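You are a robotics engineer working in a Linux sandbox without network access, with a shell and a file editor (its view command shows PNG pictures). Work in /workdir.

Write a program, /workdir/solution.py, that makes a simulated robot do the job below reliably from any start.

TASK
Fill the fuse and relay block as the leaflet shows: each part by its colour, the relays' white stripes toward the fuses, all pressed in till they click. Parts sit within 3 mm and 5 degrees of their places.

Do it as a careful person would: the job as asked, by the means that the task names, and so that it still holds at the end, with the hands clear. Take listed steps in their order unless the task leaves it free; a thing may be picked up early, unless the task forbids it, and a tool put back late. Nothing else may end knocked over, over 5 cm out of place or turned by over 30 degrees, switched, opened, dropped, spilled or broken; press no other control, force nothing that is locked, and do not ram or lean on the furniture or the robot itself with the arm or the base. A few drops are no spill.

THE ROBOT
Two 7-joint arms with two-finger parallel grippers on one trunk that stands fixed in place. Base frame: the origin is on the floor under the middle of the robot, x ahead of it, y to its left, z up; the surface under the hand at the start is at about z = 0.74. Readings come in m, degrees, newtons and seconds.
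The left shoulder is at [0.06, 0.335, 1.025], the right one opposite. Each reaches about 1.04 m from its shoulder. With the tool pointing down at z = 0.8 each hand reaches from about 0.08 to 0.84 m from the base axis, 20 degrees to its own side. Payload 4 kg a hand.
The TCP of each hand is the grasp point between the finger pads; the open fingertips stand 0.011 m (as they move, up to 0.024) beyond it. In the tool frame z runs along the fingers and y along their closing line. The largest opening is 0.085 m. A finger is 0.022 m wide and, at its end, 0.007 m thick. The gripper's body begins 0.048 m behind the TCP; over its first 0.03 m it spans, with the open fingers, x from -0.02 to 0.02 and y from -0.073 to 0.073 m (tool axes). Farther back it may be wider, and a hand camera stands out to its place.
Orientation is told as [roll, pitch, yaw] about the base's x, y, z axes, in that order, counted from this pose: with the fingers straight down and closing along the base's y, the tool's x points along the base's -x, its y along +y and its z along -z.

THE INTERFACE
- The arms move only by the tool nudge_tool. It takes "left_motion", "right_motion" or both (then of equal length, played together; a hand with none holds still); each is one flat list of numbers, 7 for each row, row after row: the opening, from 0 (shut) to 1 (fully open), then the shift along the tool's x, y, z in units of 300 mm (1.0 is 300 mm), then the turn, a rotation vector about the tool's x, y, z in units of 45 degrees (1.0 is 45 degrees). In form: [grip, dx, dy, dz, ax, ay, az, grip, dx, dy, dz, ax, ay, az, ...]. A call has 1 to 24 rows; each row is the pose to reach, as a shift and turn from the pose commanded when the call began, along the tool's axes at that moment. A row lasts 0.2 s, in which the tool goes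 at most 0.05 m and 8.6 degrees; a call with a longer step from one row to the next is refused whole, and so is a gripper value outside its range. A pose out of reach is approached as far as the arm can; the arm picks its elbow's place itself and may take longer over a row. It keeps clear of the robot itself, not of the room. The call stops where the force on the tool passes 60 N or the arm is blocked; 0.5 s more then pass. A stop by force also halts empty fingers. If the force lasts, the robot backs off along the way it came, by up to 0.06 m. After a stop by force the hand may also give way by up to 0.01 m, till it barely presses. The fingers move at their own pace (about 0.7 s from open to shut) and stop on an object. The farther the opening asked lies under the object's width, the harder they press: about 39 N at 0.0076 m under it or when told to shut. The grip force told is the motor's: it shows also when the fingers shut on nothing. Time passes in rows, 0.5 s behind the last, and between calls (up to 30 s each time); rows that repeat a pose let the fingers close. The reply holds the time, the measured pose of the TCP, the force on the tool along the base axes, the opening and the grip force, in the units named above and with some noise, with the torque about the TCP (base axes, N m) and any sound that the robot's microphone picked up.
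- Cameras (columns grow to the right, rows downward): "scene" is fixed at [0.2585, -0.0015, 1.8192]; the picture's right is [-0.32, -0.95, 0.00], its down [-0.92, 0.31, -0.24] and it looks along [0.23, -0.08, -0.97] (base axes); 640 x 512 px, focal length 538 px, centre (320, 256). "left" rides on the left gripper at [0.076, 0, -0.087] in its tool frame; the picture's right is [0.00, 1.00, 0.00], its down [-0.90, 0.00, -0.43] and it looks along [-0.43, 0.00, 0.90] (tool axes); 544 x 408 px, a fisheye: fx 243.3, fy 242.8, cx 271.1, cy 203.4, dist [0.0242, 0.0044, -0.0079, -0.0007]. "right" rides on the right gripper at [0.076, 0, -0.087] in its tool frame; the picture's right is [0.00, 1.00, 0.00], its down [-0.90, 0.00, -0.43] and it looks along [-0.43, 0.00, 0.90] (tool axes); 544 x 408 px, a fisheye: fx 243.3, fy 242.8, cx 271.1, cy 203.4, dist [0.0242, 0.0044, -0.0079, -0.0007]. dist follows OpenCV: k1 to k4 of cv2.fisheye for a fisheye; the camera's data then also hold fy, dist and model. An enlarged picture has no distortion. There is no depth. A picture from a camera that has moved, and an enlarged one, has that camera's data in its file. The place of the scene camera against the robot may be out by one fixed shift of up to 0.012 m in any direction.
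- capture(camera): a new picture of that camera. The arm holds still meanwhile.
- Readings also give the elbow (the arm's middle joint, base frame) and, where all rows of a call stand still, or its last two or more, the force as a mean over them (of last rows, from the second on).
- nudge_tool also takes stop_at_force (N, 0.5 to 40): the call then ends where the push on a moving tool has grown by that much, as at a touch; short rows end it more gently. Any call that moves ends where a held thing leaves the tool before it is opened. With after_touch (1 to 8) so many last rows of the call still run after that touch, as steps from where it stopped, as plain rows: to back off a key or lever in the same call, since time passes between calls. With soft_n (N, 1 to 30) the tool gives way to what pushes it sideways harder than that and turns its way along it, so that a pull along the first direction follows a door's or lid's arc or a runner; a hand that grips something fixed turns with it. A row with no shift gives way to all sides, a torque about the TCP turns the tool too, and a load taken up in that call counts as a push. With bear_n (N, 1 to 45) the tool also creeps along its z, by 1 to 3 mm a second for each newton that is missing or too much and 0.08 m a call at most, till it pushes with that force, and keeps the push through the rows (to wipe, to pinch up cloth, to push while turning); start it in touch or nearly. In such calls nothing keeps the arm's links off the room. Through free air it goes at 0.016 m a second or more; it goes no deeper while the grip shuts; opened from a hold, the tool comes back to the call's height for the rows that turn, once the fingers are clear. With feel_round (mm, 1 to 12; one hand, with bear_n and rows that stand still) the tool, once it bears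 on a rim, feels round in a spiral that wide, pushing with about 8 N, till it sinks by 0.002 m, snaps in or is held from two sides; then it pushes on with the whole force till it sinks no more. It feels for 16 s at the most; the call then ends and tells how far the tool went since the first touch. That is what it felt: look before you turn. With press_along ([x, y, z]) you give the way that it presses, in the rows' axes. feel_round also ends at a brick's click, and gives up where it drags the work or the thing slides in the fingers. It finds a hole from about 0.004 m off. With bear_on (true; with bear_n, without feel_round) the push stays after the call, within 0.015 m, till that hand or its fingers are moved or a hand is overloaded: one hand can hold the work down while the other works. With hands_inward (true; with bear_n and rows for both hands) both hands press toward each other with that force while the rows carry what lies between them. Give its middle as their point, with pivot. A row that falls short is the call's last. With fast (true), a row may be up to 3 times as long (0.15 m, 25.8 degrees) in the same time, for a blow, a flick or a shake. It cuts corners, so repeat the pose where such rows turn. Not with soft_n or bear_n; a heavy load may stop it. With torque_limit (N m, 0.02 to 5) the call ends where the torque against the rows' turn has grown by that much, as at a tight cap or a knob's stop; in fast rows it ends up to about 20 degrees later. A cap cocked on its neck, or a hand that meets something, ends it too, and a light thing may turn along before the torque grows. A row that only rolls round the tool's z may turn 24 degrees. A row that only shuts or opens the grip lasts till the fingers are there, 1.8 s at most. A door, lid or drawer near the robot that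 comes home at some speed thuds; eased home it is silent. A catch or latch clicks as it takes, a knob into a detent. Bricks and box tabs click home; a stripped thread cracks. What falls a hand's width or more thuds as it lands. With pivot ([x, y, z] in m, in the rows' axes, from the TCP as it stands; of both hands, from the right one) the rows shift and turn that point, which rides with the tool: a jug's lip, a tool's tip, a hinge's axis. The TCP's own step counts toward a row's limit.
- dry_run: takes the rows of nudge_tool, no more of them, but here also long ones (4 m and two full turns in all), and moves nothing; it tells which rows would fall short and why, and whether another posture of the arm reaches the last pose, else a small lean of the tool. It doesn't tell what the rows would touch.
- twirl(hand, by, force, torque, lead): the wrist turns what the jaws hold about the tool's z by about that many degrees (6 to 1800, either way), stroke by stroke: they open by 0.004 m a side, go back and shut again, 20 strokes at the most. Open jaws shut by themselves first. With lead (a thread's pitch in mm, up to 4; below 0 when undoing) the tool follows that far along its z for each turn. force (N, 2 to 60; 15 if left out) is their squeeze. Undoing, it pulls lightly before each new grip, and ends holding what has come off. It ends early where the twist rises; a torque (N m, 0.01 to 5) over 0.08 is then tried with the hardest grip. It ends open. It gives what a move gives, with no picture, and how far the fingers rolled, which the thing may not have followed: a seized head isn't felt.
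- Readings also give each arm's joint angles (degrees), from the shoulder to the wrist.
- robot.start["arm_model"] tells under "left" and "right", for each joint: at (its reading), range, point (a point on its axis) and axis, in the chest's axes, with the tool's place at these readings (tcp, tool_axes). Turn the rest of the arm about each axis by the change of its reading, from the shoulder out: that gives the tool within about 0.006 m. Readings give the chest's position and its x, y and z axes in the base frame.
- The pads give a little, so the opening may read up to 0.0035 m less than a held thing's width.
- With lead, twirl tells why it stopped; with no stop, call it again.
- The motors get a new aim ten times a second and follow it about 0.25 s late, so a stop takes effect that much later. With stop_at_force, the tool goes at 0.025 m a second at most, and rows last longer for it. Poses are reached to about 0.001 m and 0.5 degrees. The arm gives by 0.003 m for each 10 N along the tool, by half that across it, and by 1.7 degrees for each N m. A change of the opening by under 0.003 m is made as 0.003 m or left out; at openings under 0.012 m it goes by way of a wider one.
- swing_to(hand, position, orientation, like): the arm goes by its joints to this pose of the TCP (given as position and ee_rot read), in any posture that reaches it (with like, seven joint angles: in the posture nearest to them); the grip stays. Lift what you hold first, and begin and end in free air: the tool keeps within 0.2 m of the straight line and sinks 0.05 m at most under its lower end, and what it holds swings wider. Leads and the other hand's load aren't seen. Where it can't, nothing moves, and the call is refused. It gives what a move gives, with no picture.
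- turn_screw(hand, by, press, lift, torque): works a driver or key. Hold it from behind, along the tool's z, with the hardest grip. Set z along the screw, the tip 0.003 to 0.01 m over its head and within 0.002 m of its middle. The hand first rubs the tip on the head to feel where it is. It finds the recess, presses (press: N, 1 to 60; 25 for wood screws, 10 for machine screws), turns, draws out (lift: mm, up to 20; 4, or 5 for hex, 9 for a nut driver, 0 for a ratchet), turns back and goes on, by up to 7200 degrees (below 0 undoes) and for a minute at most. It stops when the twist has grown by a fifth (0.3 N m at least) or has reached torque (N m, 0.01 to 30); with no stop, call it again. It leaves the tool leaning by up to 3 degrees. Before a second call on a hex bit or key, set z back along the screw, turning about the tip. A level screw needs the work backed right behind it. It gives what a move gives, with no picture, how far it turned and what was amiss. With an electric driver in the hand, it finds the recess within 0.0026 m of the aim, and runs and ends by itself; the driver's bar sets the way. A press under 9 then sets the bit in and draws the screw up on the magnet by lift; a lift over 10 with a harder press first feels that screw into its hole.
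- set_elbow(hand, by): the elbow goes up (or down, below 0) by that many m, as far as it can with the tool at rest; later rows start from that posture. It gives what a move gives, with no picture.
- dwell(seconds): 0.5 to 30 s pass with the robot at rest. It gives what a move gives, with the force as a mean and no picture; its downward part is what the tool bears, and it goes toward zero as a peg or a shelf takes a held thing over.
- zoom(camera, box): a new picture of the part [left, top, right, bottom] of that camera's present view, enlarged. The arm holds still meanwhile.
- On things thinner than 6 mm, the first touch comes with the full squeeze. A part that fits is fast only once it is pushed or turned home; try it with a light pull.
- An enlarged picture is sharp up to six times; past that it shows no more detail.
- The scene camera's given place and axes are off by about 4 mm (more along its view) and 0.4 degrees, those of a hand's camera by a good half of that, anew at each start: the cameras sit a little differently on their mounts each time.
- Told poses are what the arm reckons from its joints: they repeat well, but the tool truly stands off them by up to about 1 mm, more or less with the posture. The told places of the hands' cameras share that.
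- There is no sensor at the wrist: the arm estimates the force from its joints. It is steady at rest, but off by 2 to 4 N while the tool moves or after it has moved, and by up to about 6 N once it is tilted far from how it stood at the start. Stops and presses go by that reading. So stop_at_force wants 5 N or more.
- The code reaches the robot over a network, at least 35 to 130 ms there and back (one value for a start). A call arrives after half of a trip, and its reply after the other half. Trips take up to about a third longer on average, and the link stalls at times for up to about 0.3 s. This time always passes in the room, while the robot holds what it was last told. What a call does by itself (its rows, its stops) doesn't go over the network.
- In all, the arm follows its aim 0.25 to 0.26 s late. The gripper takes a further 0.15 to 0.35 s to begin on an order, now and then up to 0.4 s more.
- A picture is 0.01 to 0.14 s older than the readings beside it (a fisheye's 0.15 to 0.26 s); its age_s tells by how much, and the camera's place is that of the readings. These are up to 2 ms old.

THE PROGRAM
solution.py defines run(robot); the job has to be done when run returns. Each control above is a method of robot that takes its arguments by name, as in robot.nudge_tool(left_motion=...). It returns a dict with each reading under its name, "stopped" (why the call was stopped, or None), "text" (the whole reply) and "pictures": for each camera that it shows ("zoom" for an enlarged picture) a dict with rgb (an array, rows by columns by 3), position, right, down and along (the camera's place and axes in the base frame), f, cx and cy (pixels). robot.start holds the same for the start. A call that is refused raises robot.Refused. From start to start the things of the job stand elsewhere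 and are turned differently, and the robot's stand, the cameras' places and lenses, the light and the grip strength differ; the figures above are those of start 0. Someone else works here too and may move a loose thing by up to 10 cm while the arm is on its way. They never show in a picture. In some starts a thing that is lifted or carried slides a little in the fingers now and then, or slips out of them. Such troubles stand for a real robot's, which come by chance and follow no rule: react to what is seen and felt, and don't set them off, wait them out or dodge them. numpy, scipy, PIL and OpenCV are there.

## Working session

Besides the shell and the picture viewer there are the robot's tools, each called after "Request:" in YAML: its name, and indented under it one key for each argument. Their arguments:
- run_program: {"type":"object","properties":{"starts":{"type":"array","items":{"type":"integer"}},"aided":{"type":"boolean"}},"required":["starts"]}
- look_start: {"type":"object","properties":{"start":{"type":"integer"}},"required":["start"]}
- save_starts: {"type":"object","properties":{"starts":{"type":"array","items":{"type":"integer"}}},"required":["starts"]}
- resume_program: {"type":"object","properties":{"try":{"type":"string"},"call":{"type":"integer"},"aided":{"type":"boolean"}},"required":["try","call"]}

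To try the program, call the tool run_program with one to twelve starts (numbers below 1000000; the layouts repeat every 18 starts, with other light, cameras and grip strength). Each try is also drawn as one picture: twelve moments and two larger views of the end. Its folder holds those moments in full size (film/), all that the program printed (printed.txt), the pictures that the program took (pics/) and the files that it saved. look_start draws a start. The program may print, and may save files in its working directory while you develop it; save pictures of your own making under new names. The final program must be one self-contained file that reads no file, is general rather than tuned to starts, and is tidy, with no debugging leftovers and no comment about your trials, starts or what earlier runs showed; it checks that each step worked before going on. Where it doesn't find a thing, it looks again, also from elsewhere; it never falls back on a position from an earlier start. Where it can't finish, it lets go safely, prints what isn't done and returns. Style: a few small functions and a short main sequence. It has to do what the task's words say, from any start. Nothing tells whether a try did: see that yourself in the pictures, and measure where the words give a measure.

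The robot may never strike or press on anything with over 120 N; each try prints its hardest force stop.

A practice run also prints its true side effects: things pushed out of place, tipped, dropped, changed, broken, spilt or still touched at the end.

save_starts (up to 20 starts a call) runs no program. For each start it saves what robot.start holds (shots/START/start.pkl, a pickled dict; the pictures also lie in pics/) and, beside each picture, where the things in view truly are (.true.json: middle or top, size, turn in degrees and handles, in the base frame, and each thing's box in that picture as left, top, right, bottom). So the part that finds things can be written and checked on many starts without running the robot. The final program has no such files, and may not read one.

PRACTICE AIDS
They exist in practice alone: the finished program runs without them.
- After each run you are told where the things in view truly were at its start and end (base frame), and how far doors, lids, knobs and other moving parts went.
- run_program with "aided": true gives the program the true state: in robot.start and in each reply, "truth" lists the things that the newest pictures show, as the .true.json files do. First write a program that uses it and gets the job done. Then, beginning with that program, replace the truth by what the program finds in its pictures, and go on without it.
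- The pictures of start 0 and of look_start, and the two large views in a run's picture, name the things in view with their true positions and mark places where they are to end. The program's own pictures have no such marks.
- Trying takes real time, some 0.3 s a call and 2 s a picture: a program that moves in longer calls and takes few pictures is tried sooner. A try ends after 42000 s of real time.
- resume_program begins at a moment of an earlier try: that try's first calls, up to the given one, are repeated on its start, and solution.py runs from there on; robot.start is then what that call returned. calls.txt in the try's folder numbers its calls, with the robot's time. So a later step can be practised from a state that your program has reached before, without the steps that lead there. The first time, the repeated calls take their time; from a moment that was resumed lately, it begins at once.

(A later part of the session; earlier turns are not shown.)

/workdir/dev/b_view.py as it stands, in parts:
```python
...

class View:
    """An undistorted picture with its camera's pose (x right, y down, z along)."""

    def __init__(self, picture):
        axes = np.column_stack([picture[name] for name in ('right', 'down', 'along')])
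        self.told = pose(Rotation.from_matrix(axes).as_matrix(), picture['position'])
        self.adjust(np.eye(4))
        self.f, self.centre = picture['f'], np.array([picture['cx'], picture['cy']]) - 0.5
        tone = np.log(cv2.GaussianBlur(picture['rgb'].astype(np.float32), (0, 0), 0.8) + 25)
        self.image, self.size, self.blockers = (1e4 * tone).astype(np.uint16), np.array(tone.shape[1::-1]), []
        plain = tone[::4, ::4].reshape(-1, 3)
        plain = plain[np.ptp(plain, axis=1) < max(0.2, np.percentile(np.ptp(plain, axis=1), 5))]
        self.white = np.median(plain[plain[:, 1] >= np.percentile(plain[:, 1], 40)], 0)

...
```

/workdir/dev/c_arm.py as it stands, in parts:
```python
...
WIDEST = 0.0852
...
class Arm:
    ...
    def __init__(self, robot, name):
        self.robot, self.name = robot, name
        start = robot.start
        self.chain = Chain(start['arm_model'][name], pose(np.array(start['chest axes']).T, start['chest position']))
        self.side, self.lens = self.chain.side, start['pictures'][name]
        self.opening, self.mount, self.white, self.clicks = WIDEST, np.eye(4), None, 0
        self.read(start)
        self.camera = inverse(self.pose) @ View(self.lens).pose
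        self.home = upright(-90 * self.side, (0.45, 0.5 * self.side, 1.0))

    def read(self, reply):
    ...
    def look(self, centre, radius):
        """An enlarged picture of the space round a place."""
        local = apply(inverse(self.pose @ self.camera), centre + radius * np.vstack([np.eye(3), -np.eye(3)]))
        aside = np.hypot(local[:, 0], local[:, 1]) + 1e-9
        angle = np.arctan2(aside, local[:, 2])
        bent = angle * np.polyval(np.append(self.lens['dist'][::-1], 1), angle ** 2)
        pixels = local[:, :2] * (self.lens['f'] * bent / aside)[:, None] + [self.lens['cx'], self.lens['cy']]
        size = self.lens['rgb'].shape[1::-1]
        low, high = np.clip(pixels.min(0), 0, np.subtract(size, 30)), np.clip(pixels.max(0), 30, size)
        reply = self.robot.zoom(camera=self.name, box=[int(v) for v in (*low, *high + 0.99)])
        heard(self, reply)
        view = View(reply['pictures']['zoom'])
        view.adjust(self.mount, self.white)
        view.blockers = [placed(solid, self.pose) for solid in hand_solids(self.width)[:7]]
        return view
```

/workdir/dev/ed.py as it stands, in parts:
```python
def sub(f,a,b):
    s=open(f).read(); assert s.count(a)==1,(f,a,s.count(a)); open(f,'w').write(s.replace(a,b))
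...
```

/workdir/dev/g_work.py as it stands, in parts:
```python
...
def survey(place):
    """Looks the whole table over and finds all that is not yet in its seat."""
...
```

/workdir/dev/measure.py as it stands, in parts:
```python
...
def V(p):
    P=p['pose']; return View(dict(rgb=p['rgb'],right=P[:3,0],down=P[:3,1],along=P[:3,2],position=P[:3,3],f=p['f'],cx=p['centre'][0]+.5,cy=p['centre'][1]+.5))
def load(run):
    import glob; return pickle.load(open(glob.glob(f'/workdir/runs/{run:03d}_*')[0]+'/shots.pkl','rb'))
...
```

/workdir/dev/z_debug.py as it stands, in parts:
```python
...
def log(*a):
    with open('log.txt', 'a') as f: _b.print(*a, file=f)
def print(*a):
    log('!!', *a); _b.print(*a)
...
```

```bash
cd /workdir/dev; cat g_work.py z_debug.py y_drop.py
```

```text
# ---------------------------------------------------------------- the workplace

CRUISE = 0.9
HOVER = 0.045
ENTERED = 0.0083
DOUBT = 22
STATIONS = np.array([(0.48, 0.5), (0.68, 0.42), (0.52, 0.35), (0.68, 0.27), (0.45, 0.2), (0.65, 0.13), (0.5, 0.06), (0.6, -0.01)])


class Workplace:
    """The arms and all that is known of the things on the table."""

    def __init__(self, robot):
        self.arms = [Arm(robot, 'left'), Arm(robot, 'right')]
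        self.block = Thing('block', 'black')
        self.fixtures = [self.block, Thing('tray', 'tan'), Thing('tray', 'tan'), Thing('leaflet', 'white')]
        self.parts = [Thing(kind, colour) for kind in PLAN for colour in PLAN[kind]]
        self.table, self.surveys, self.in_doubt, self.refused = None, 0, True, robot.Refused

    def empty(self, kind):
        """The numbers of a kind's sockets that are not yet filled."""
        filled = [part.socket for part in self.parts if part.seated and part.kind == kind]
        return [number for number in range(len(PLAN[kind])) if number not in filled]

    def loose(self):
        return [part for part in self.parts if not part.seated]

    def known(self, but=None):
        return [thing for thing in self.fixtures + self.parts if thing.pose is not None and thing is not but]

    def planner(self, part, number):
        return Planner(part, seats_of(part.kind, number, self.block.pose), self.arms, self.known(part), self.table)


def safe_path(place, arm, goal, load):
    """A path that rises, crosses over everything and comes down on the goal."""
    obstacles, hand = solids_of(place.known())[1:], hand_solids(max(arm.width, arm.opening)) + list(load)
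    found = []
    for height in (CRUISE, CRUISE + 0.07):
        ends = [shifted(T, max(0, height - T[2, 3]) * Z) for T in (arm.pose, goal)]
        inward = [np.minimum(T[:3, 3], [0.56, 1, 2]) for T in ends]
        for via in ([], inward, None, [(0.48, 0.2 * arm.side, height + 0.03)]):
            across = arm.route(*ends, via)
            probes = across[::27]
            room = clearance(hand, probes, obstacles, 0.02) if obstacles else np.ones(1)
            strained = (np.isinf(arm.chain.postures(probes, PLANNED)[1].min(1)) | (clearance(hand, probes, [TRUNK]) < 0))[2:].mean()
            path = np.concatenate([line(arm.pose, ends[0]), across, line(ends[1], goal)])
            if room.min() > 0.015 and not strained:
                return path
            found.append((room.min() < min(0.005, room[0], room[-1]) - 0.001, strained, -room.min(), path))
    tight, _, _, path = min(found, key=lambda way: way[:3])
    log('route', np.array([(w[1], -w[2]) for w in found]).ravel().round(3))
    if tight:
        raise Trouble('no free way')
    return path


def travel(place, arm, goal, load=()):
    """Takes a hand through free air to a pose, with the other hand out of the way."""
    for other in place.arms:
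        if other is not arm and not other.at(other.home, 0.05, 180) and goal is not arm.home:
            travel(place, other, other.home)
    if not arm.chain.reaches(goal):
        raise Trouble('out of reach')
    for attempt in range(4):
        if arm.at(goal) or load and not arm.holds():
            return
        if arm.contorted():
            log('contorted', arm.angles)
            arm.follow(safe_path(place, arm, arm.home, load))
            arm.swing(arm.home)
        elif attempt == 2 and arm.pose[2, 3] > CRUISE - 0.01:
            arm.swing(shifted(goal, max(0, CRUISE + 0.06 - goal[2, 3]) * Z))
        stopped = arm.move(goal, pace=0.02) if arm.at(goal, 0.03, 12) else arm.follow(safe_path(place, arm, goal, load))
        if stopped or not arm.at(goal):
            log('travel', str(stopped)[:70], arm.pose[:3, 3], *shown(gap(arm.pose, goal)), arm.angles, arm.chain.posture(goal).round())
    if not arm.at(goal):
        raise Trouble('the arm does not get there')


def tour(place, arm):
    """Pictures of the table from stations on an arm's side, which lie a little elsewhere each time."""
    views = []
    arm.grip(WIDEST)
    for x, y in STATIONS + np.array([(0, 0), (-0.04, 0.03), (-0.02, -0.04)][place.surveys % 3]):
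        station = upright(-90 * arm.side, (x, y * arm.side, 1.0))
        if np.isfinite(arm.chain.strain(station[None], 0)[0]):
            travel(place, arm, station)
            views += [arm.look(np.array([ahead, (y + 0.05) * arm.side, TABLE]), 0.13) for ahead in (0.4, 0.6, 0.8)]
    return views


def circle_block(place, arm):
    """Pictures of the block with the hand turned well to either side."""
    views, middle = [], apply(place.block.pose, np.array([0, -0.024, 0]))
    for yaw, back, aside in ((-170, 0.03, 0.08), (-20, 0.1, 0.02)):
        wanted = upright(yaw * arm.side, middle + [-back, aside * arm.side, 0.16])
        nearer = line(wanted, upright(yaw * arm.side, (0.45, 0.25 * arm.side, wanted[2, 3])), 20)
        travel(place, arm, nearer[(arm.chain.strain(nearer, 0) + np.linspace(0, 4, 20)).argmin()])
        views += [arm.look(middle + y * Y, 0.11) for y in (-0.07, 0.07)]
    return views


def find_block(place, seen):
    """Finds the table and the block in each arm's views, and sets both cameras right by the block."""
    block = Thing('block', 'black')
    place.table = find_table(seen[0] + seen[1])
    if not find_fixture(block, seen[0] + seen[1], place.table, []):
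        raise Trouble('the block is not found')
    place.block.pose = block.pose
    find_fixture(place.fixtures[-1], seen[0] + seen[1], place.table, [block])
    poses = []
    for arm, own in zip(place.arms[::-1], seen[::-1]):
        own += circle_block(place, arm)
        poses.append(calibrate(arm, own, block))
    place.block.pose = line(*poses, 3)[1]


def survey(place):
    """Looks the whole table over and finds all that is not yet in its seat."""
    seen = [tour(place, arm) for arm in place.arms]
    place.surveys += 1
    if any(arm.white is None for arm in place.arms):
        find_block(place, seen)
    views, loose = seen[0] + seen[1], place.loose()
    for number, fixture in enumerate(place.fixtures[1:], 1):
        find_fixture(fixture, views, place.table, [thing for thing in place.fixtures[:number] if thing.pose is not None])
    for part in loose:
        part.pose = None
    find_parts(loose, views, place.table, place.known())
    place.in_doubt = False
    log('survey', 'missing', [str(t) for t in place.fixtures + place.parts if t.pose is None], usage(), place.block.pose[:3, 3] * 1000, np.degrees(place.block.pose[1, 0]).round(2))
    dump(place, views)


def confirm(place, part, views):
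    """Sets a loose part's pose right from close pictures; tells whether it is still about there."""
    known, seed = place.known(part), part.pose[:3, 3]
    level = np.abs(part.pose[2, :3]).max() > np.cos(np.radians(3)) and seed[2] < BLOCK_TOP
    guess = sharpen(part, [part.pose], views, known, LYING if level else LEANING, doubt=DOUBT)
    if guess[1] < 0.75 or not merit(guess):
        others = {sort: locate(Thing(*sort), views, seed, known) for sort in rivals(part)}
        sort = max(others, key=lambda sort: merit(others[sort]))
        if merit(others[sort]) > 1.1 * merit(guess):
            guess = others[sort] if sort == (part.kind, part.colour) else (0, 0, None)
    log(' seen', part, round(guess[0]), round(guess[1], 2), *(() if guess[2] is None else shown(gap(part.pose, guess[2]))))
    keep('seen', part, views, guess[2], part.pose, known=[(t.kind, t.colour, t.pose) for t in known])
    if merit(guess) or guess[0] > 50 and guess[1] > 0.65:
        part.pose = guess[2]
    return part.pose is guess[2]


# ---------------------------------------------------------------- handling a part

def inspect(place, arm, part, tool):
    """Brings the hand over a part and checks on the way down where it truly is."""
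    views = []
    part.misses.append(tool[:3, :3])
    for height in (HOVER + 0.05, HOVER):
        travel(place, arm, shifted(tool, height * Z))
        views.append(arm.look(part.pose[:3, 3], 0.038))
    part.misses.pop()
    if not confirm(place, part, views):
        raise Trouble(f'the {part} is gone')


def take(place, arm, part, grasp, width):
    """Picks a part up; tells whether it did, or whether the part lay otherwise than planned."""
    before, obstacles = part.pose, solids_of(place.known(part))
    room = clearance(hand_solids(width, SPREAD + 0.003), (before @ grasp)[None], obstacles)[0]
    arm.grip(width + 2 * SPREAD + np.clip(0.004 + 2 * room, 0.0005, 0.006))
    inspect(place, arm, part, before @ grasp)
    tool, (shift, twist) = part.pose @ grasp, gap(before, part.pose)
    if np.linalg.norm(shift) > 0.008 or np.linalg.norm(twist) > 10:
        return False
    if not suits(arm, grasp, width, shifted(part.pose, 0.0007 * Z), obstacles):
        part.misses.append(tool[:3, :3])
        return False
    arm.move(shifted(tool, 0.03 * Z), pace=0.015)
    arm.settle(shifted(tool, 0.03 * Z))
    stopped = arm.move(tool, pace=0.005, stop_at_force=10)
    log(' down', bool(stopped), *shown(gap(tool, arm.pose)), arm.force, arm.width)
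    if arm.pose[2, 3] < tool[2, 3] + 0.0025:
        arm.grip(0)
    pins = PIN_GRIPS.get(part.kind, 0) * abs(grasp[2, 1])
    if not -0.005 - pins < arm.width - width < 0.003 or arm.opening:
        log(' width', arm.width, width)
        part.misses.append(tool[:3, :3])
        let_go(arm, max(width, arm.width))
        raise Trouble(f'no hold on the {part}')
    part.held, part.pose = inverse(arm.pose) @ part.pose @ pose(place=np.clip(arm.width - width, -pins, 0) / 2 * Z), None
    arm.rise(HOVER, pace=0.01)
    return True


def let_go(arm, width):
    arm.grip(width + 2 * SPREAD + 0.001)
    arm.rise(HOVER, pace=0.01)


def check_hold(place, arm, part):
    """Finds how a part now sits between the fingers, where it may have slid or turned."""
    if not arm.holds():
        raise Trouble(f'the {part} slipped out')
    T, axes = arm.pose @ part.held, arm.pose[:3, :3]
    views = [arm.look(T[:3, 3], 0.036).past([block_mask(place)])]
    guess = sharpen(part, [T], views, (), IN_HAND, axes, doubt=DOUBT)
    if guess[1] < 0.75:
        steps = np.arange(-0.012, 0.0121, 0.002)
        poses = np.array([pose(turn(axes[:, 1], angle) @ T[:3, :3], T[:3, 3] + axes @ [x, 0, z])
                          for angle in range(-30, 31, 10) for x in steps for z in steps])
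        scores = votes(part, poses, views, T[:3, 3], 0.001)[:, 0]
        other = sharpen(part, poses[np.argsort(-scores)[:12]], views, (), IN_HAND, axes, doubt=DOUBT)
        guess = other if merit(other) > 1.05 * merit(guess) else guess
    log(' held', round(guess[0]), round(guess[1], 2), *shown([v @ axes for v in gap(T, guess[2])]), arm.width)
    keep('held', part, views, guess[2], T, tool=arm.pose)
    if guess[1] < 0.45:
        raise Trouble(f'the {part} does not show in the fingers')
    part.held = inverse(arm.pose) @ guess[2]


def carry(place, arm, part, number, target):
    """Carries a held part to just over a place that suits the way it is held; gives that place."""
    width = arm.width + 0.001
    for _ in range(4):
        load = [placed(solid, part.held) for solid in BODIES[part.kind]]
        travel(place, arm, shifted(target @ inverse(part.held), (HOVER - 0.01) * Z), load)
        check_hold(place, arm, part)
        grasp, obstacles = inverse(part.held), solids_of(place.known())
        if arm.at(target @ grasp, 0.055, 22) and suits(arm, grasp, width, shifted(target, LEEWAY * Z), obstacles):
            return target
        target = place.planner(part, number).place_for(arm, grasp, width)
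        log(' new target', None if target is None else target[:3, 3])
        if target is None:
            break
    raise Trouble(f'the {part} sits badly in the fingers')


def set_down(arm, part, target):
    tool = target @ inverse(part.held)
    arm.settle(shifted(tool, 0.012 * Z))
    stopped = arm.move(shifted(tool, -0.0005 * Z), pace=0.003, stop_at_force=7)
    log(' set', bool(stopped), *shown(gap(tool, arm.pose)), arm.force)
    part.pose, part.held, part.misses = target, None, []
    let_go(arm, arm.width + 0.003)


def block_mask(place):
    return placed(box(85, (-169, 121), (-45, -0.5)), place.block.pose)


def refined_seat(place, arm, part, seat):
    """The seat as the camera sees it from where the hand is now."""
    view = arm.look(seat[:3, 3], 0.07).past([placed(solid, arm.pose @ part.held) for solid in BODIES[part.kind]]
                                            + [solid for other in place.parts if other.seated for solid in other.solids(0.001)])
    fits = []
    for shift in sorted(level_grid(np.zeros(3), 3, 0.0018).reshape(-1, 3), key=np.linalg.norm):
        T = fit(SHAPES['block'], shifted(place.block.pose, shift), [view], [0.001, 0.001, 0.0005, 0.0003], SLIGHT)
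        fits.append((agreement(SHAPES['block'], T, [view]), T))
        if fits[-1][0] > 0.75:
            break
    edges, T = max(fits, key=lambda found: found[0])
    log(' block', round(edges, 2), *shown(gap(seat, T @ inverse(place.block.pose) @ seat)), len(fits))
    if edges < 0.75: keep('block', place.block, [view], T, place.block.pose)
    return T @ inverse(place.block.pose) @ seat if edges > 0.4 else seat


def insert(place, arm, part, seat):
    """Leads a held part into its socket, pushes it in as far as the fingers can and lets go."""
    aim, clicks = refined_seat(place, arm, part, seat), arm.clicks

    def above(height):
        return shifted(aim @ inverse(part.held), height * Z)

    def entered():
        return arm.clicks > clicks or arm.pose[2, 3] < above(ENTERED)[2, 3]

    def state():
        return *shown(gap(aim, arm.pose @ part.held)), (arm.force - calm).round(), arm.clicks - clicks  # DEBUG
    for attempt in range(3):
        arm.settle(above(0.016))
        check_hold(place, arm, part)
        arm.settle(above(0.015))
        calm = arm.force
        arm.move(above(0.007), pace=0.003)
        log(' in', *state())
        if attempt and not entered():
            arm.bear(12, np.zeros((3, 3)), feel_round=3)
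            log(' feel', *state())
        for force in (8, 15, 22, 30):
            if arm.clicks == clicks and arm.holds() and (force < 20 or entered()):
                arm.push(force, calm)
                log(' bear', force, *state())
        arm.ease(calm)
        log(' eased', *state())
        if arm.clicks == clicks:
            check_hold(place, arm, part)
        if entered():
            part.pose, part.held, part.misses, part.seated = seat, None, [], arm.clicks > clicks
            return let_go(arm, arm.width + 0.001)
        arm.rise(0.008)
    raise Trouble(f'the {part} does not find its socket')


def stands_home(place, arm, part):
    """Whether a part shows upright in its seat."""
    others = [solid for other in place.parts if other.seated and other is not part for solid in other.solids()]
    views = [arm.look(part.pose[:3, 3], 0.036).past([block_mask(place), *others])]
    guess = sharpen(part, [part.pose], views, (), IN_SOCKET, doubt=DOUBT)
    shift, twist = gap(part.pose, guess[2])
    log(' home', round(guess[0]), round(guess[1], 2), *shown((shift, twist)), truly(arm, part.pose))
    keep('home', part, views, guess[2], part.pose)
    return merit(guess) > 0 and np.linalg.norm(shift) < 0.003 and np.linalg.norm(twist) < 5


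def press(place, arm, part):
    """Presses a part that stands in its socket home and square with the fingertips; a plug beside its wires."""
    width, step = (0.025, 180) if part.kind == 'plug' else (0, 45)
    top = BODIES[part.kind][0][0][5, 3] * Z
    tools = fingertips(top, range(90, 450, step), (0,) if part.seated else (0, 8, -8, 15, -15), width)
    touches, obstacles = Grasps(tools, [width] * len(tools), np.zeros(len(tools))), solids_of(place.known(part))
    costs = np.array([grasp_costs(touches, part.pose[None], each, obstacles)[0] + (each is not arm) for each in place.arms])
    costs += 30 * np.abs(tools[:, 2, 0]) + np.abs(tools[:, 0, 0] * tools[:, 1, 0])
    if np.isinf(costs.min()):
        log(' no press')
        return
    best, tool = np.unravel_index(costs.argmin(), costs.shape)
    arm, tool = place.arms[best], part.pose @ tools[tool]
    arm.grip(width)
    travel(place, arm, shifted(tool, HOVER * Z))
    log(' before', stands_home(place, arm, part), part.seated)
    arm.settle(shifted(tool, 0.02 * Z))
    clicks, calm = arm.clicks, arm.force
    arm.move(shifted(tool, -0.003 * Z), pace=0.005, stop_at_force=8)
    log(' touch', *shown(gap(tool, arm.pose)), (arm.force - calm).round())
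    for force in (10, 20, 32, 45):
        part.seated |= arm.clicks > clicks
        if np.linalg.norm(gap(tool, arm.pose)[0][:2]) < 0.004 and (force < 40 or not part.seated):
            stopped = arm.push(force, calm)
            log(' press', force, *shown(gap(tool, arm.pose)), (arm.force - calm).round(), str(stopped or '')[30:90], arm.clicks - clicks)
    if not part.seated and arm.clicks == clicks and arm.force[2] > 40:
        arm.play([(-0.001 * k * Z, np.zeros(3)) for k in (2, 4, 6, 6, 6)])
        log(' more', *shown(gap(tool, arm.pose)), arm.force, arm.clicks - clicks)
    arm.ease(calm)
    arm.rise(HOVER)
    part.seated |= arm.clicks > clicks
    stands_home(place, arm, part)


def advance(place, part, number, arm, grasp, width, target):
    """Takes a part one step on its way: to its seat, or to a spot where it can be taken better."""
    log(f"{max(a.reply['time'] for a in place.arms):.0f} {part} {number} {arm.name} {'xyz'[np.abs(grasp[:3, 1]).argmax()]}",
        [round(np.degrees(np.arccos(-(T @ grasp)[2, 2]))) for T in (part.pose, target)], part.pose[:3, 3], target[:3, 3])
    if not take(place, arm, part, grasp, width):
        return
    target = carry(place, arm, part, number, target)
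    if target[2, 3] < BLOCK_TOP:
        set_down(arm, part, target)
        return
    part.socket = number
    insert(place, arm, part, target)
    press(place, arm, part)
    if not part.seated:
        raise Trouble(f'the {part} is not home')


def drag(place, part, arm, tool, shift):
    """Draws a part that cannot be taken where it lies into the open, with the fingertips on its top."""
    before = part.pose
    log('drag', part, shift)
    arm.grip(0.05)
    inspect(place, arm, part, tool)
    if np.linalg.norm(gap(before, part.pose)[0]) < 0.005:
        tool = shifted(tool, gap(before, part.pose)[0])
        arm.grip(0)
        arm.settle(shifted(tool, 0.015 * Z))
        arm.move(shifted(tool, -0.004 * Z), pace=0.003, stop_at_force=5)
        arm.bear(6, np.linspace(0 * shift, shift, int(np.linalg.norm(shift) / 0.004) + 3))
        arm.rise(HOVER)
        part.pose = shifted(part.pose, shift)
        arm.grip(0.05)
        inspect(place, arm, part, shifted(tool, shift))


def put_away(place, arm, part):
    """Sets a held part down gently on a free spot, however it sits in the fingers."""
    spots = staging_places(part.kind, place.known(), place.table)[:, :3, 3]
    tools = np.array([pose(turn(Z, yaw) @ arm.pose[:3, :3], spot + (HOVER + 0.03) * Z)
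                      for spot in np.unique(spots * [1, 1, 0], axis=0) + TABLE * Z for yaw in range(0, 360, 20)])
    load = [placed(solid, part.held) for solid in BODIES[part.kind]]
    room = clearance(hand_solids(arm.width) + load, pose(place=-HOVER * Z) @ tools, solids_of(place.known()))
    travel(place, arm, tools[(arm.chain.strain(tools, 0.1) - 1000 * room).argmin()], load)
    arm.move(shifted(arm.pose, -(HOVER + 0.02) * Z), pace=0.005, stop_at_force=7)
    part.held = None
    let_go(arm, arm.width + 0.006)


def work_on(place, kind):
    """Does the next possible step for the empty sockets of one kind, first with any part that lies on the block."""
    found, stuck = [part for part in place.loose() if part.pose is not None], []
    jobs = [(part, number) for number in place.empty(kind) for part in found if (part.kind, part.colour) == (kind, PLAN[kind][number])]
    for part, number in sorted(jobs, key=lambda job: (len(job[0].misses) // 2, job[0].pose[2, 3] < BLOCK_TOP)):
        planner = place.planner(part, number)
        if clearance(BODIES[kind], planner.seats, solids_of(other for other in found if other is not part)).min() > 0.002:
            stuck.append(planner)
            step = planner.first_step()
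            if step:
                return advance(place, part, number, *step)
    for planner in stuck:
        way = planner.drag()
        if way:
            return drag(place, planner.part, *way)
    raise Trouble(f'no way to take a {kind}' if jobs else f'a {kind} is not found')


def empty_hands(place):
    for part in place.parts:
        for arm in place.arms:
            if part.held is not None and arm.holds():
                put_away(place, arm, part)
        part.held = None


def fill(place, kind):
    """Fills all sockets of one kind. Where a step goes wrong, the table is looked over anew."""
    troubles = 0
    for _ in range(6 * len(PLAN[kind]) + 10):
        if not place.empty(kind) or troubles > 9:
            return
        try:
            if place.in_doubt:
                empty_hands(place)
                survey(place)
            work_on(place, kind)
        except (Trouble, place.refused) as trouble:
            print(trouble)
            place.in_doubt, troubles = True, troubles + 1


def run(robot):
    place = Workplace(robot)
    for kind in PLAN:
        fill(place, kind)
    try:
        empty_hands(place)
        for arm in place.arms:
            travel(place, arm, arm.home)
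    except (Trouble, robot.Refused) as trouble:
        print(trouble)
    for kind in PLAN:
        for number in place.empty(kind):
            print(f'Not done: the {PLAN[kind][number]} {kind} in socket {number + 1} of its row.')
    log('END', 18 - len(place.loose()), max(a.reply['time'] for a in place.arms), usage(), 'elbows', *[a.lowest for a in place.arms])


import pickle as _pickle, builtins as _b, time as _time
np.set_printoptions(precision=3, suppress=True, linewidth=250)
_N = [0]
def log(*a):
    with open('log.txt', 'a') as f: _b.print(*a, file=f)
def print(*a):
    log('!!', *a); _b.print(*a)
def shown(g): return (np.asarray(g[0]) * 1e3).round(1), np.asarray(g[1]).round(1)
def keep(tag, part, views, T, T0, **more):
    _N[0] += 1; log('   #%d' % _N[0])
    with open('shots.pkl', 'ab') as f:
        _pickle.dump(dict(n=_N[0], tag=tag, kind=part.kind, colour=part.colour, T=T, T0=T0, views=[dict(
            rgb=cv2.imencode('.jpg', np.clip(np.exp(v.image * 1e-4) - 24.5, 0, 255).astype('uint8'), [1, 97])[1], pose=v.pose, f=v.f, centre=v.centre, white=v.white, blockers=v.blockers) for v in views], **more), f)
def packed(views): return [dict(rgb=cv2.imencode('.jpg', np.clip(np.exp(v.image * 1e-4) - 24.5, 0, 255).astype('uint8'), [1, 97])[1], pose=v.pose, f=v.f, centre=v.centre, white=v.white, blockers=v.blockers) for v in views]
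_S = [0]; _TRUTH = [None]
def dump(place, views):
    _S[0] += 1
    _pickle.dump(dict(views=packed(views), table=place.table, truth=_TRUTH[0], things=[(t.kind, t.colour, t.pose, t.seated) for t in place.fixtures + place.parts]), open('survey%d.pkl' % _S[0], 'wb'))
def heard(arm, reply):
    if reply.get('truth'): _TRUTH[0] = reply['truth']
    if 'zoom' in reply.get('pictures', {}) and not hasattr(arm, 'told'): arm.told = log('zoomkeys', list(reply))
    if reply.get('heard') and reply['heard'] != 'snap': log('HEARD', reply['heard'])
    elif reply.get('heard') and 'zoom' in reply.get('pictures', {}): log('HEARD in zoom', reply['heard'])
def truly(arm, T):
    t = _TRUTH[0] or []
    t = t['things'] if isinstance(t, dict) else t
    t = [x for x in t if np.linalg.norm(np.array(x.get('centre', [0, 0, 0]))[:2] - T[:2, 3]) < 0.015]
    return 'true %s %s %s' % (((t[0]['centre'] - T[:3, 3]) * 1e3).round(1), t[0]['yaw'], t[0].get('tilt')) if t else ''
def usage():
    import resource; r = resource.getrusage(0); return '%dMB %ds' % (r.ru_maxrss // 1000, r.ru_utime + r.ru_stime)


_carry, _rng, _dropped = carry, np.random.default_rng(), set()
def carry(place, arm, part, number, target):
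    if target[2, 3] > BLOCK_TOP and id(part) not in _dropped:
        _dropped.add(id(part))
        if _rng.random() < 0.4:
            tool = target @ inverse(part.held)
            spot = tool[:3, 3] + [_rng.uniform(-0.02, 0.07), _rng.uniform(-0.07, 0.07), 0]
            tool = pose(tool[:3, :3], (*spot[:2], CRUISE))
            if arm.chain.reaches(tool):
                travel(place, arm, tool, [placed(solid, part.held) for solid in BODIES[part.kind]])
                arm.grip(arm.width + 0.012)
                arm.rise(0.01)
                v = arm.look(np.array([*spot[:2], 0.8]), 0.1)
                log('DROPPED', part, spot[:2], [(t['centre'], t.get('tilt')) for t in (_TRUTH[0]['things'] if isinstance(_TRUTH[0], dict) else _TRUTH[0]) if part.colour in t['name'] and part.kind in t['name']])
                raise Trouble(f'injected drop of the {part}')
    return _carry(place, arm, part, number, target)
```

```bash
cd /workdir/dev; cat > wb.py <<'EOF'
import pickle, numpy as np, cv2, glob, os
np.set_printoptions(precision=3, suppress=True, linewidth=250)
def mode(rgb):
    tone=np.log(cv2.GaussianBlur(rgb.astype(np.float32),(0,0),1.5)[::4,::4].reshape(-1,3)+1)
    tone=tone[(tone[:,1]>=np.percentile(tone[:,1],50))]
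    c=tone-tone[:,1:2]
    m=np.median(c,0)
    for r in (0.15,0.08,0.04,0.04):
        sel=np.abs(c-m).max(1)<r
        m=np.median(c[sel],0)
    return m,np.exp(np.median(tone[sel],0)),sel.mean()
for s in sorted(int(os.path.basename(d)) for d in glob.glob('/workdir/shots/*')):
    st=pickle.load(open(f'/workdir/shots/{s}/start.pkl','rb'))
    out=[]
    for c in ('left','right'):
        rgb=st['pictures'][c]['rgb']
        m,w,f=mode(rgb)
        g=cv2.cvtColor(rgb,cv2.COLOR_RGB2GRAY).astype(np.float32)
        noise=np.median(np.abs(g-cv2.GaussianBlur(g,(0,0),1.5))[100:250,150:400])
        sharp=np.percentile(np.abs(cv2.Sobel(g,cv2.CV_32F,1,0))/8/(g+20),99.5)
        out.append(f'{m[[0,2]]} {w.round()} {f:.2f} n{noise:.1f} s{sharp:.2f} sat{(rgb>=254).any(2).mean():.2f}')
    print(s,*out,sep=' | ')
EOF
python wb.py
```

```text
0 | [-0.04   0.033] [139. 144. 149.] 0.88 n1.3 s0.41 sat0.00 | [-0.041  0.026] [133. 138. 142.] 0.90 n1.4 s0.44 sat0.00
1 | [-0.003  0.02 ] [186. 186. 189.] 0.82 n0.9 s0.48 sat0.00 | [-0.005 -0.005] [174. 176. 175.] 0.87 n1.6 s0.54 sat0.00
2 | [-0.005  0.02 ] [124. 124. 127.] 0.87 n0.7 s0.51 sat0.00 | [-0.012  0.009] [155. 157. 159.] 0.86 n1.2 s0.53 sat0.00
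3 | [-0.032  0.029] [144. 149. 153.] 0.84 n1.6 s0.52 sat0.00 | [-0.093  0.037] [130. 143. 149.] 0.85 n1.3 s0.43 sat0.00
4 | [ 0.044 -0.011] [149. 144. 143.] 0.86 n0.9 s0.59 sat0.00 | [-0.021  0.033] [155. 158. 162.] 0.82 n1.0 s0.50 sat0.00
5 | [-0.035  0.04 ] [172. 177. 184.] 0.91 n1.3 s0.63 sat0.00 | [-0.009  0.008] [165. 166. 168.] 0.90 n1.1 s0.53 sat0.00
6 | [-0.055  0.056] [146. 155. 164.] 0.89 n1.0 s0.57 sat0.00 | [-0.016  0.013] [157. 160. 161.] 0.88 n1.1 s0.49 sat0.00
7 | [0.021 0.024] [156. 153. 156.] 0.89 n1.3 s0.57 sat0.00 | [0.01  0.057] [133. 132. 140.] 0.90 n1.7 s0.40 sat0.00
8 | [-0.038  0.043] [126. 131. 137.] 0.89 n1.1 s0.53 sat0.00 | [-0.009  0.019] [140. 141. 143.] 0.90 n1.2 s0.53 sat0.00
9 | [-0.018  0.026] [155. 158. 162.] 0.77 n1.1 s0.54 sat0.00 | [-0.056  0.058] [133. 141. 149.] 0.87 n0.7 s0.51 sat0.00
10 | [-0.053  0.048] [168. 176. 184.] 0.85 n1.6 s0.42 sat0.00 | [-0.034  0.041] [170. 176. 182.] 0.86 n0.9 s0.53 sat0.00
11 | [-0.011  0.058] [144. 146. 154.] 0.85 n1.2 s0.45 sat0.00 | [-0.014  0.063] [144. 146. 155.] 0.92 n1.6 s0.59 sat0.00
12 | [-0.051  0.047] [159. 167. 175.] 0.86 n0.9 s0.60 sat0.00 | [ 0.022 -0.01 ] [154. 151. 149.] 0.88 n0.9 s0.43 sat0.00
13 | [-0.017  0.056] [143. 145. 154.] 0.82 n1.2 s0.49 sat0.00 | [-0.059  0.077] [127. 135. 145.] 0.85 n1.1 s0.54 sat0.00
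14 | [ 0.003 -0.002] [173. 172. 172.] 0.83 n0.6 s0.47 sat0.00 | [-0.007  0.001] [210. 212. 211.] 0.93 n0.9 s0.67 sat0.01
15 | [-0.074  0.102] [101. 109. 121.] 0.83 n1.2 s0.38 sat0.00 | [-0.04   0.034] [157. 163. 168.] 0.86 n0.8 s0.41 sat0.00
16 | [-0.017  0.037] [150. 152. 158.] 0.89 n1.7 s0.43 sat0.00 | [0.    0.037] [163. 162. 168.] 0.88 n1.4 s0.40 sat0.00
17 | [-0.053  0.059] [187. 197. 208.] 0.83 n0.9 s0.45 sat0.00 | [-0.016  0.039] [176. 178. 185.] 0.79 n0.9 s0.56 sat0.00
102 | [-0.14   0.134] [142. 163. 186.] 0.88 n1.3 s0.48 sat0.00 | [-0.035  0.05 ] [160. 165. 173.] 0.87 n1.0 s0.59 sat0.00
200 | [-0.052  0.063] [145. 153. 163.] 0.83 n0.7 s0.56 sat0.00 | [0.007 0.013] [167. 165. 168.] 0.89 n0.9 s0.48 sat0.00
201 | [-0.002 -0.007] [146. 147. 145.] 0.87 n1.0 s0.53 sat0.00 | [ 0.    -0.022] [147. 147. 143.] 0.86 n1.0 s0.48 sat0.00
202 | [-0.028  0.046] [166. 171. 179.] 0.90 n0.6 s0.42 sat0.00 | [-0.026  0.033] [195. 200. 206.] 0.89 n0.8 s0.58 sat0.00
203 | [-0.01  0.03] [159. 161. 165.] 0.88 n1.5 s0.42 sat0.00 | [-0.031  0.026] [161. 166. 170.] 0.87 n1.5 s0.54 sat0.00
204 | [-0.058  0.068] [158. 167. 179.] 0.87 n1.3 s0.56 sat0.00 | [-0.    -0.017] [151. 151. 149.] 0.84 n1.6 s0.46 sat0.00
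205 | [-0.018  0.039] [166. 169. 176.] 0.89 n1.2 s0.47 sat0.00 | [-0.003 -0.001] [151. 151. 150.] 0.90 n1.4 s0.46 sat0.00
206 | [-0.052  0.038] [156. 165. 171.] 0.90 n1.2 s0.53 sat0.00 | [-0.035  0.047] [162. 167. 175.] 0.93 n0.7 s0.47 sat0.00
207 | [-0.019  0.04 ] [169. 173. 180.] 0.88 n1.1 s0.49 sat0.00 | [-0.038  0.077] [155. 162. 174.] 0.85 n1.1 s0.41 sat0.00
208 | [0.005 0.032] [187. 187. 193.] 0.87 n1.6 s0.57 sat0.00 | [0.021 0.014] [158. 155. 157.] 0.87 n1.7 s0.52 sat0.00
209 | [-0.055  0.019] [154. 164. 168.] 0.88 n1.2 s0.55 sat0.00 | [-0.015  0.009] [173. 175. 176.] 0.93 n1.0 s0.63 sat0.00
210 | [-0.017  0.041] [128. 130. 135.] 0.89 n1.6 s0.52 sat0.00 | [ 0.001 -0.008] [161. 162. 160.] 0.91 n1.5 s0.55 sat0.00
211 | [-0.046  0.001] [153. 160. 161.] 0.84 n0.9 s0.47 sat0.00 | [-0.02   0.017] [125. 128. 130.] 0.86 n1.2 s0.56 sat0.00
212 | [-0.034  0.   ] [147. 152. 151.] 0.92 n0.7 s0.53 sat0.00 | [ 0.001 -0.023] [173. 172. 168.] 0.92 n1.0 s0.44 sat0.00
213 | [-0.024  0.057] [145. 148. 157.] 0.92 n0.9 s0.52 sat0.00 | [-0.008  0.022] [145. 146. 149.] 0.85 n1.4 s0.56 sat0.00
214 | [-0.031  0.022] [152. 157. 161.] 0.89 n1.2 s0.49 sat0.00 | [-0.047  0.008] [138. 145. 146.] 0.89 n0.8 s0.56 sat0.00
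215 | [-0.026  0.033] [142. 145. 150.] 0.89 n1.4 s0.49 sat0.00 | [-0.025  0.044] [131. 134. 140.] 0.90 n1.4 s0.44 sat0.00
216 | [-0.    -0.004] [198. 198. 197.] 0.89 n1.2 s0.55 sat0.00 | [-0.034  0.002] [134. 138. 137.] 0.86 n0.9 s0.49 sat0.00
217 | [-0.01   0.046] [163. 164. 171.] 0.90 n0.8 s0.41 sat0.00 | [ 0.123 -0.032] [186. 164. 159.] 0.81 n1.7 s0.55 sat0.00
218 | [-0.009  0.044] [150. 151. 157.] 0.89 n1.3 s0.54 sat0.00 | [-0.037  0.032] [166. 172. 177.] 0.90 n1.2 s0.54 sat0.00
219 | [0.009 0.022] [173. 172. 176.] 0.90 n0.9 s0.59 sat0.00 | [-0.027  0.046] [180. 185. 193.] 0.88 n1.0 s0.58 sat0.00
220 | [-0.103  0.095] [146. 162. 179.] 0.80 n0.9 s0.57 sat0.00 | [-0.042  0.03 ] [147. 153. 156.] 0.85 n1.1 s0.47 sat0.00
221 | [-0.036 -0.01 ] [127. 131. 130.] 0.88 n0.8 s0.41 sat0.00 | [0.028 0.02 ] [158. 154. 156.] 0.87 n0.8 s0.54 sat0.00
222 | [-0.017  0.038] [157. 160. 166.] 0.85 n1.2 s0.41 sat0.00 | [0.023 0.009] [181. 177. 178.] 0.86 n1.5 s0.44 sat0.00
223 | [-0.008  0.04 ] [169. 170. 177.] 0.79 n1.5 s0.45 sat0.00 | [-0.009 -0.001] [153. 154. 154.] 0.87 n1.3 s0.42 sat0.00
224 | [-0.031  0.067] [171. 177. 189.] 0.88 n0.8 s0.47 sat0.00 | [-0.026  0.037] [171. 175. 181.] 0.90 n0.8 s0.42 sat0.00
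225 | [-0.071  0.079] [161. 173. 187.] 0.86 n0.7 s0.54 sat0.00 | [-0.061  0.075] [172. 182. 197.] 0.90 n0.8 s0.52 sat0.00
226 | [0.044 0.007] [184. 177. 178.] 0.89 n0.8 s0.62 sat0.00 | [ 0.01  -0.008] [181. 179. 178.] 0.88 n1.5 s0.51 sat0.00
227 | [-0.028  0.018] [161. 166. 170.] 0.90 n1.7 s0.60 sat0.00 | [-0.024  0.028] [160. 164. 169.] 0.91 n1.8 s0.54 sat0.00
228 | [-0.054  0.067] [150. 158. 170.] 0.89 n1.9 s0.50 sat0.00 | [-0.031  0.047] [155. 160. 167.] 0.87 n1.0 s0.51 sat0.00
229 | [-0.023  0.002] [150. 154. 154.] 0.87 n1.4 s0.54 sat0.00 | [-0.054  0.001] [126. 133. 133.] 0.87 n1.8 s0.47 sat0.00
230 | [0.027 0.003] [174. 169. 170.] 0.92 n1.3 s0.59 sat0.00 | [0.021 0.009] [140. 137. 137.] 0.81 n1.4 s0.48 sat0.00
231 | [-0.008  0.041] [165. 167. 173.] 0.84 n1.0 s0.60 sat0.00 | [0.03  0.014] [168. 162. 164.] 0.90 n0.8 s0.51 sat0.00
232 | [-0.002  0.047] [151. 151. 159.] 0.85 n1.0 s0.59 sat0.00 | [0.005 0.034] [144. 143. 147.] 0.87 n1.1 s0.53 sat0.00
233 | [-0.028  0.036] [141. 145. 150.] 0.85 n2.1 s0.41 sat0.00 | [-0.006  0.033] [161. 162. 167.] 0.90 n1.5 s0.54 sat0.00
234 | [-0.005  0.039] [169. 170. 177.] 0.87 n1.8 s0.47 sat0.00 | [-0.023  0.002] [136. 139. 139.] 0.85 n1.1 s0.40 sat0.00
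235 | [-0.008  0.016] [150. 151. 154.] 0.88 n1.5 s0.54 sat0.00 | [-0.007  0.02 ] [166. 168. 171.] 0.83 n1.1 s0.50 sat0.00
236 | [-0.025  0.034] [132. 135. 140.] 0.88 n1.3 s0.48 sat0.00 | [-0.03   0.059] [144. 149. 158.] 0.92 n0.7 s0.50 sat0.00
237 | [-0.015  0.058] [160. 163. 172.] 0.86 n1.6 s0.51 sat0.00 | [-0.092  0.078] [147. 162. 174.] 0.83 n1.1 s0.52 sat0.00
238 | [-0.004  0.032] [211. 212. 218.] 0.85 n1.0 s0.62 sat0.00 | [-0.016  0.063] [181. 184. 195.] 0.82 n1.1 s0.46 sat0.00
```

```bash
cd /workdir/dev; cat t9.py r9.sh measure.py ed.py sh.py L.sh stats.py; ls ../runs | tail -30; du -sh ../runs; df -h /workdir | tail -1
```

```text
exec(open('measure.py').read())
import time,sys
F=pickle.load(open('fixed2.pkl','rb'))
def middle(p):
    c=apply(p.pose,SHAPES[p.kind].corners); lo,hi=SHAPES[p.kind].corners.min(0),SHAPES[p.kind].corners.max(0); return apply(p.pose,(lo+hi)/2)
for k in map(int,sys.argv[1:]):
    vs,_=survey(k); known=[Thing(*t) for t in F[k][0]]; t0=time.time()
    parts=[Thing(kind,c) for kind in PLAN for c in PLAN[kind]]
    find_parts(parts,vs,F[k][1],known)
    bad=[]; errs=[]
    for t in truth_of(k):
        c=[p for p in parts if p.pose is not None and (p.kind,p.colour)==(t['kind'],t['colour'])]
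        p=min(c,key=lambda p:np.linalg.norm(middle(p)-t['centre'])) if c else None
        if p is None: bad.append(f"MISS {t['colour']} {t['kind']}"); continue
        e=(middle(p)-t['centre'])*1e3; tilt=np.degrees(np.arccos(p.pose[2,2])); errs.append(np.linalg.norm(e))
        if np.linalg.norm(e)>2 or abs(tilt-t['tilt'])>6: bad.append(f"{p} {e.round(1)} tilt {tilt:.0f}/{t['tilt']:.0f}")
    bad+=[f'MISS {p}' for p in parts if p.pose is None and p.kind=='plug']
    print(k,round(time.time()-t0),'s med',round(np.median(errs),1),bad,flush=True)
    print('    ',sorted((round(sharpen(p,[p.pose],views_of(vs,p.pose[:3,3],known),known+[q for q in parts if q is not p and q.pose is not None],LEANING)[0]),str(p)) for p in parts if p.pose is not None)[:3],flush=True)
export OMP_NUM_THREADS=1 OPENBLAS_NUM_THREADS=1; (python t9.py 0 1 2 3 4 5 6 7 8 > /tmp/a.txt 2>&1 & python t9.py 9 10 11 12 13 14 15 16 17 > /tmp/b.txt 2>&1; wait); cat /tmp/a.txt /tmp/b.txt
"""dev: bundle fit of dims / poses / camera mount"""
import pickle
exec(open('/workdir/dev/a_geom.py').read()); exec(open('/workdir/dev/b_view.py').read())
from mont import mont
def T6(v): return pose(Rotation.from_rotvec(v[3:]).as_matrix(), v[:3])
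def rgb_of(v): return np.clip(np.exp(v.image*1e-4)-25,0,255).astype('uint8')
def draw(view, shape, T, col=(255,255,0), im=None, gain=1.3):
    im=np.clip(rgb_of(view)*float(gain),0,255).astype('uint8') if im is None else im
    i,o=shape.seen_from(apply(inverse(T),view.eye))
    P=apply(T,shape.points[i]); ok=view.shows(P)
    for (u,v),s in zip(view.project(P)[ok],o[ok]): cv2.circle(im,(int(round(u*8)),int(round(v*8))),8,col if s else (0,255,255),-1,cv2.LINE_AA,3)
    return im
def bundle2(x, x0, sig, build, obs, reaches, verbose=True):
    """x0: dict name->value, sig: prior sigma; obs: list of (picture, shapekey, fn(x)->(mount, T)); build(key,x)->solids"""
    names=list(x0); x=dict(x)
    for reach in reaches:
        keys={o[1] for o in obs}
        shapes={k:Shape(build(k,x)) for k in keys}
        alt={}
        for n in names:
            for k in keys:
                if n.startswith(k+'.') and sig[n]>2e-3:
                    alt[n,k]=Shape(build(k,{**x,n:x[n]+1e-3*sig[n]}),counts=shapes[k].counts)
        H=np.diag([1/sig[n]**2 for n in names]); g=np.array([(x0[n]-x[n])/sig[n]**2 for n in names]); res=[]
        for pic,k,fn in obs:
            M,T=fn(x); v=View(pic,M); sh=shapes[k]
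            i,o=sh.seen_from(apply(inverse(T),v.eye)); P=apply(T,sh.points[i]); ok=v.shows(P); i,o,P=i[ok],o[ok],P[ok]
            if len(i)<5: continue
            ways,off,cl=find_edges(v,P,sh.tangents[i]@T[:3,:3].T,reach)
            w=cl*np.where(o,1,.6)/(1+(off/(0.6*reach))**2)/(0.0002)**2
            J=np.zeros((len(i),len(names))); told=v.pose@inverse(M)
            for c,n in enumerate(names):
                M2,T2=fn({**x,n:x[n]+1e-3*sig[n]})
                if (n,k) not in alt and (M2==M).all() and (T2==T).all(): continue
                P2=apply(v.pose@inverse(told@M2)@T2,alt.get((n,k),sh).points[i])
                J[:,c]=((P2-P)*ways).sum(1)/(1e-3*sig[n])
            H+=J.T@(J*w[:,None]); g+=J.T@(w*off); res.append(np.median(np.abs(off[cl>.3]))*1e3)
        d=np.linalg.solve(H,g)
        for n,e in zip(names,d): x[n]+=e
    if verbose: print(np.round(res,2))
    return x, dict(zip(names,np.sqrt(np.diag(np.linalg.inv(H)))))
exec(open('/workdir/dev/c_arm.py').read()); exec(open('/workdir/dev/d_models.py').read()); exec(open('/workdir/dev/e_find.py').read()); exec(open('/workdir/dev/f_plan.py').read()); exec(open('/workdir/dev/g_work.py').read())
def V(p):
    P=p['pose']; return View(dict(rgb=p['rgb'],right=P[:3,0],down=P[:3,1],along=P[:3,2],position=P[:3,3],f=p['f'],cx=p['centre'][0]+.5,cy=p['centre'][1]+.5))
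def load(run):
    import glob; return pickle.load(open(glob.glob(f'/workdir/runs/{run:03d}_*')[0]+'/shots.pkl','rb'))
def survey_of(k):
    import glob
    d=pickle.load(open(glob.glob(f'/workdir/runs/01[34]_start{18+k}/survey.pkl')[0],'rb'))
    vs=[V(p) for p in d['views']]
    for v,p in zip(vs,d['views']): v.blockers=[placed(s,p['tool']) for s in hand_solids(WIDEST)[:7]]
    return vs,d['start']
def truth_of(k):
    import re
    out=[];on=False
    for l in open('/workdir/truth.txt'):
        if l.startswith('---'): on=int(l.split()[1])==k; continue
        if on:
            m=re.match(r'\s*(\w+) (\w+) (\w+)\s+(\[.*?\]) (\S+) (\S+) (\[.*?\])',l)
            out.append(dict(colour=m[1],kind='relay' if m[3]=='relay' else m[2],centre=np.array(eval(m[4])),yaw=float(m[5]),tilt=float(m[6]),z=eval(m[7])))
    return out
def survey(k):
    vs,st=survey_of(k); M=pickle.load(open('/workdir/dev/mounts.pkl','rb'))
    for i,v in enumerate(vs): v.adjust(M[k,i//12],np.median([w.white for w in vs[i//12*12:][:12]],0))
    return vs,st
def log(*a): pass
def keep(*a,**k): pass
def heard(*a): pass
def shown(g): return (np.asarray(g[0]) * 1e3).round(1), np.asarray(g[1]).round(1)
np.set_printoptions(precision=3, suppress=True, linewidth=250)
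def unpack(p):
    v=V(dict(p,rgb=cv2.imdecode(p['rgb'],1))); v.white=p['white']; v.blockers=p['blockers']; return v
def rundir(run,start):
    return f'/workdir/runs/{run:03d}_start{start}'
def shots(run,start):
    f=open(rundir(run,start)+'/shots.pkl','rb'); out={}
    while True:
        try: d=pickle.load(f); out[d['n']]=d
        except Exception: return out
def sub(f,a,b):
    s=open(f).read(); assert s.count(a)==1,(f,a,s.count(a)); open(f,'w').write(s.replace(a,b))
def between(f,a,b,new):
    s=open(f).read(); i=s.index(a); j=s.index(b,i) if b else len(s); open(f,'w').write(s[:i]+new+s[j:])
# python sh.py run start n1 n2 ... : kept shots with the fitted outline
from measure import *
import sys
S=shots(int(sys.argv[1]),int(sys.argv[2])); ims=[]; labs=[]
for n in map(int,sys.argv[3:]):
    d=S[n]; v=unpack(d['views'][-1])
    ims.append(draw(v,SHAPES[d['kind']],d['T'] if d['T'] is not None else d['T0'])); labs.append(f"{n} {d['tag']}")
mont(ims,cols=min(4,len(ims)),size=300,labels=labs)
# L.sh run start pattern before after
f=$(ls -d /workdir/runs/$(printf %03d $1)_start$2)/log.txt
awk '/^   #/{printf "%s", $1; next} {printf "\n%s", $0}' $f | sed 's/  */ /g; s/\[ /[/g; s/ \]/]/g; s/-0\. /0 /g; s/-0\.\]/0]/g; s/\. / /g; s/\.\]/]/g; s/\([ []-\?\)0\./\1./g; s/stopped in row \([0-9]*\) ([a-z]* hand): /S\1 /' | grep -m${6:-100} -B${4:-0} -A${5:-0} -E "$3" | cut -c1-${W:-170}
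import sys,glob,re,numpy as np,collections
run=int(sys.argv[1])
for d in sorted(glob.glob(f'/workdir/runs/{run:03d}_*')):
    L=open(d+'/log.txt').read().split('\n'); c=collections.Counter(l.split()[0] for l in L if l.strip())
    tilt=[int(l.split()[-1]) for l in L if l.startswith(' home') and 'true' in l]
    print(d.split('start')[1],*(f'{k}:{c[k]}' for k in ('survey','drag','down','in','feel','press','travel','route','!!')),'tilts',sorted(tilt)[-4:],[l for l in L if l.startswith('END')])
015_start43
015_start44
016_start54
016_start62
017_start73
017_start74
017_start75
017_start76
017_start77
017_start78
017_start79
017_start80
017_start81
018_start73
019_start82
019_start83
019_start84
019_start85
019_start86
019_start87
019_start88
019_start89
020_start102
020_start104
020_start90
020_start91
020_start92
020_start93
020_start97
020_start98
6.6G	../runs
/dev/vda        252G  8.2G   73G  11% /
```

```bash
cd /workdir/dev; cp -r /workdir/dev/*.py old2/ 2>/dev/null; mkdir -p old3; cp a_geom.py b_view.py c_arm.py d_models.py e_find.py f_plan.py g_work.py old3/
python - <<'EOF'
from ed import *
sub('b_view.py','''class View:
    """An undistorted picture with its camera's pose (x right, y down, z along)."""

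    def __init__(self, picture):''','''def balance(rgb):
    """The gains that make the table, which fills most of a hand's first picture, a middling grey."""
    pixels = cv2.blur(rgb.astype(np.float32), (5, 5)).reshape(-1, 3)
    return 160 / np.median(pixels[pixels[:, 1] > np.median(pixels[:, 1])], 0)


class View:
    """An undistorted picture with its camera's pose (x right, y down, z along)."""

    def __init__(self, picture, gains=1):''')
sub('b_view.py',"picture['rgb'].astype(np.float32), (0, 0), 0.8) + 25)","picture['rgb'].astype(np.float32), (0, 0), 0.8) * gains + 25)")
sub('b_view.py',"max(0.2, np.percentile","max(0.12, np.percentile")
sub('c_arm.py',"""        self.opening, self.mount, self.white, self.clicks = WIDEST, np.eye(4), None, 0
""","""        self.gains, self.mount, self.white = balance(self.lens['rgb']), np.eye(4), None
        self.opening, self.clicks = WIDEST, 0
""")
sub('c_arm.py',"View(reply['pictures']['zoom'])","View(reply['pictures']['zoom'], self.gains)")
sub('measure.py',"""def V(p):
    P=p['pose']; return View(dict(rgb=p['rgb'],right=P[:3,0],down=P[:3,1],along=P[:3,2],position=P[:3,3],f=p['f'],cx=p['centre'][0]+.5,cy=p['centre'][1]+.5))""","""def V(p,gains=1):
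    P=p['pose']; return View(dict(rgb=p['rgb'],right=P[:3,0],down=P[:3,1],along=P[:3,2],position=P[:3,3],f=p['f'],cx=p['centre'][0]+.5,cy=p['centre'][1]+.5),gains)""")
sub('measure.py',"    vs=[V(p) for p in d['views']]\n","    G=[balance(pickle.load(open(f'/workdir/runs/start_pics.pkl','rb'))[k][c]) for c in ('left','right')] if 0 else [balance(d['start']['pictures'][c]['rgb']) for c in ('left','right')]\n    vs=[V(p,G[i//12]) for i,p in enumerate(d['views'])]\n")
EOF
python - <<'EOF'
import os; os.chdir('/workdir/dev')
exec(open('wb.py').read().split('for s in')[0])
import glob
d=pickle.load(open(glob.glob('/workdir/runs/01[34]_start18/survey.pkl')[0],'rb')); print(d['start'].keys(), [p['pose'][1,3].round(2) for p in d['views']])
from measure import *
err=[]
for s in sorted(int(os.path.basename(d)) for d in glob.glob('/workdir/shots/*')):
    st=pickle.load(open(f'/workdir/shots/{s}/start.pkl','rb'))
    for c in ('left','right'):
        rgb=st['pictures'][c]['rgb']; m,w,f=mode(rgb); g=np.log(balance(rgb)); err.append((g-g[1]+m)[[0,2]])
print(np.abs(err).max(0), np.std(err,0))
EOF
```

```text
dict_keys(['stopped', 'text', 'time', 'left_position', 'left_ee_rot', 'left_contact_force', 'left_torque', 'left_grip_width', 'left_finger_force', 'left_joint angles', 'left_elbow', 'right_position', 'right_ee_rot', 'right_contact_force', 'right_torque', 'right_grip_width', 'right_finger_force', 'right_joint angles', 'right_elbow', 'chest position', 'chest axes', 'truth', 'arm_model']) [np.float64(0.5), np.float64(0.5), np.float64(0.5), np.float64(0.36), np.float64(0.36), np.float64(0.36), np.float64(0.22), np.float64(0.22), np.float64(0.22), np.float64(0.08), np.float64(0.08), np.float64(0.08), np.float64(-0.5), np.float64(-0.5), np.float64(-0.5), np.float64(-0.36), np.float64(-0.36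), np.float64(-0.36), np.float64(-0.22), np.float64(-0.22), np.float64(-0.22), np.float64(-0.08), np.float64(-0.08), np.float64(-0.08)]
[0.029 0.017] [0.005 0.004]
```

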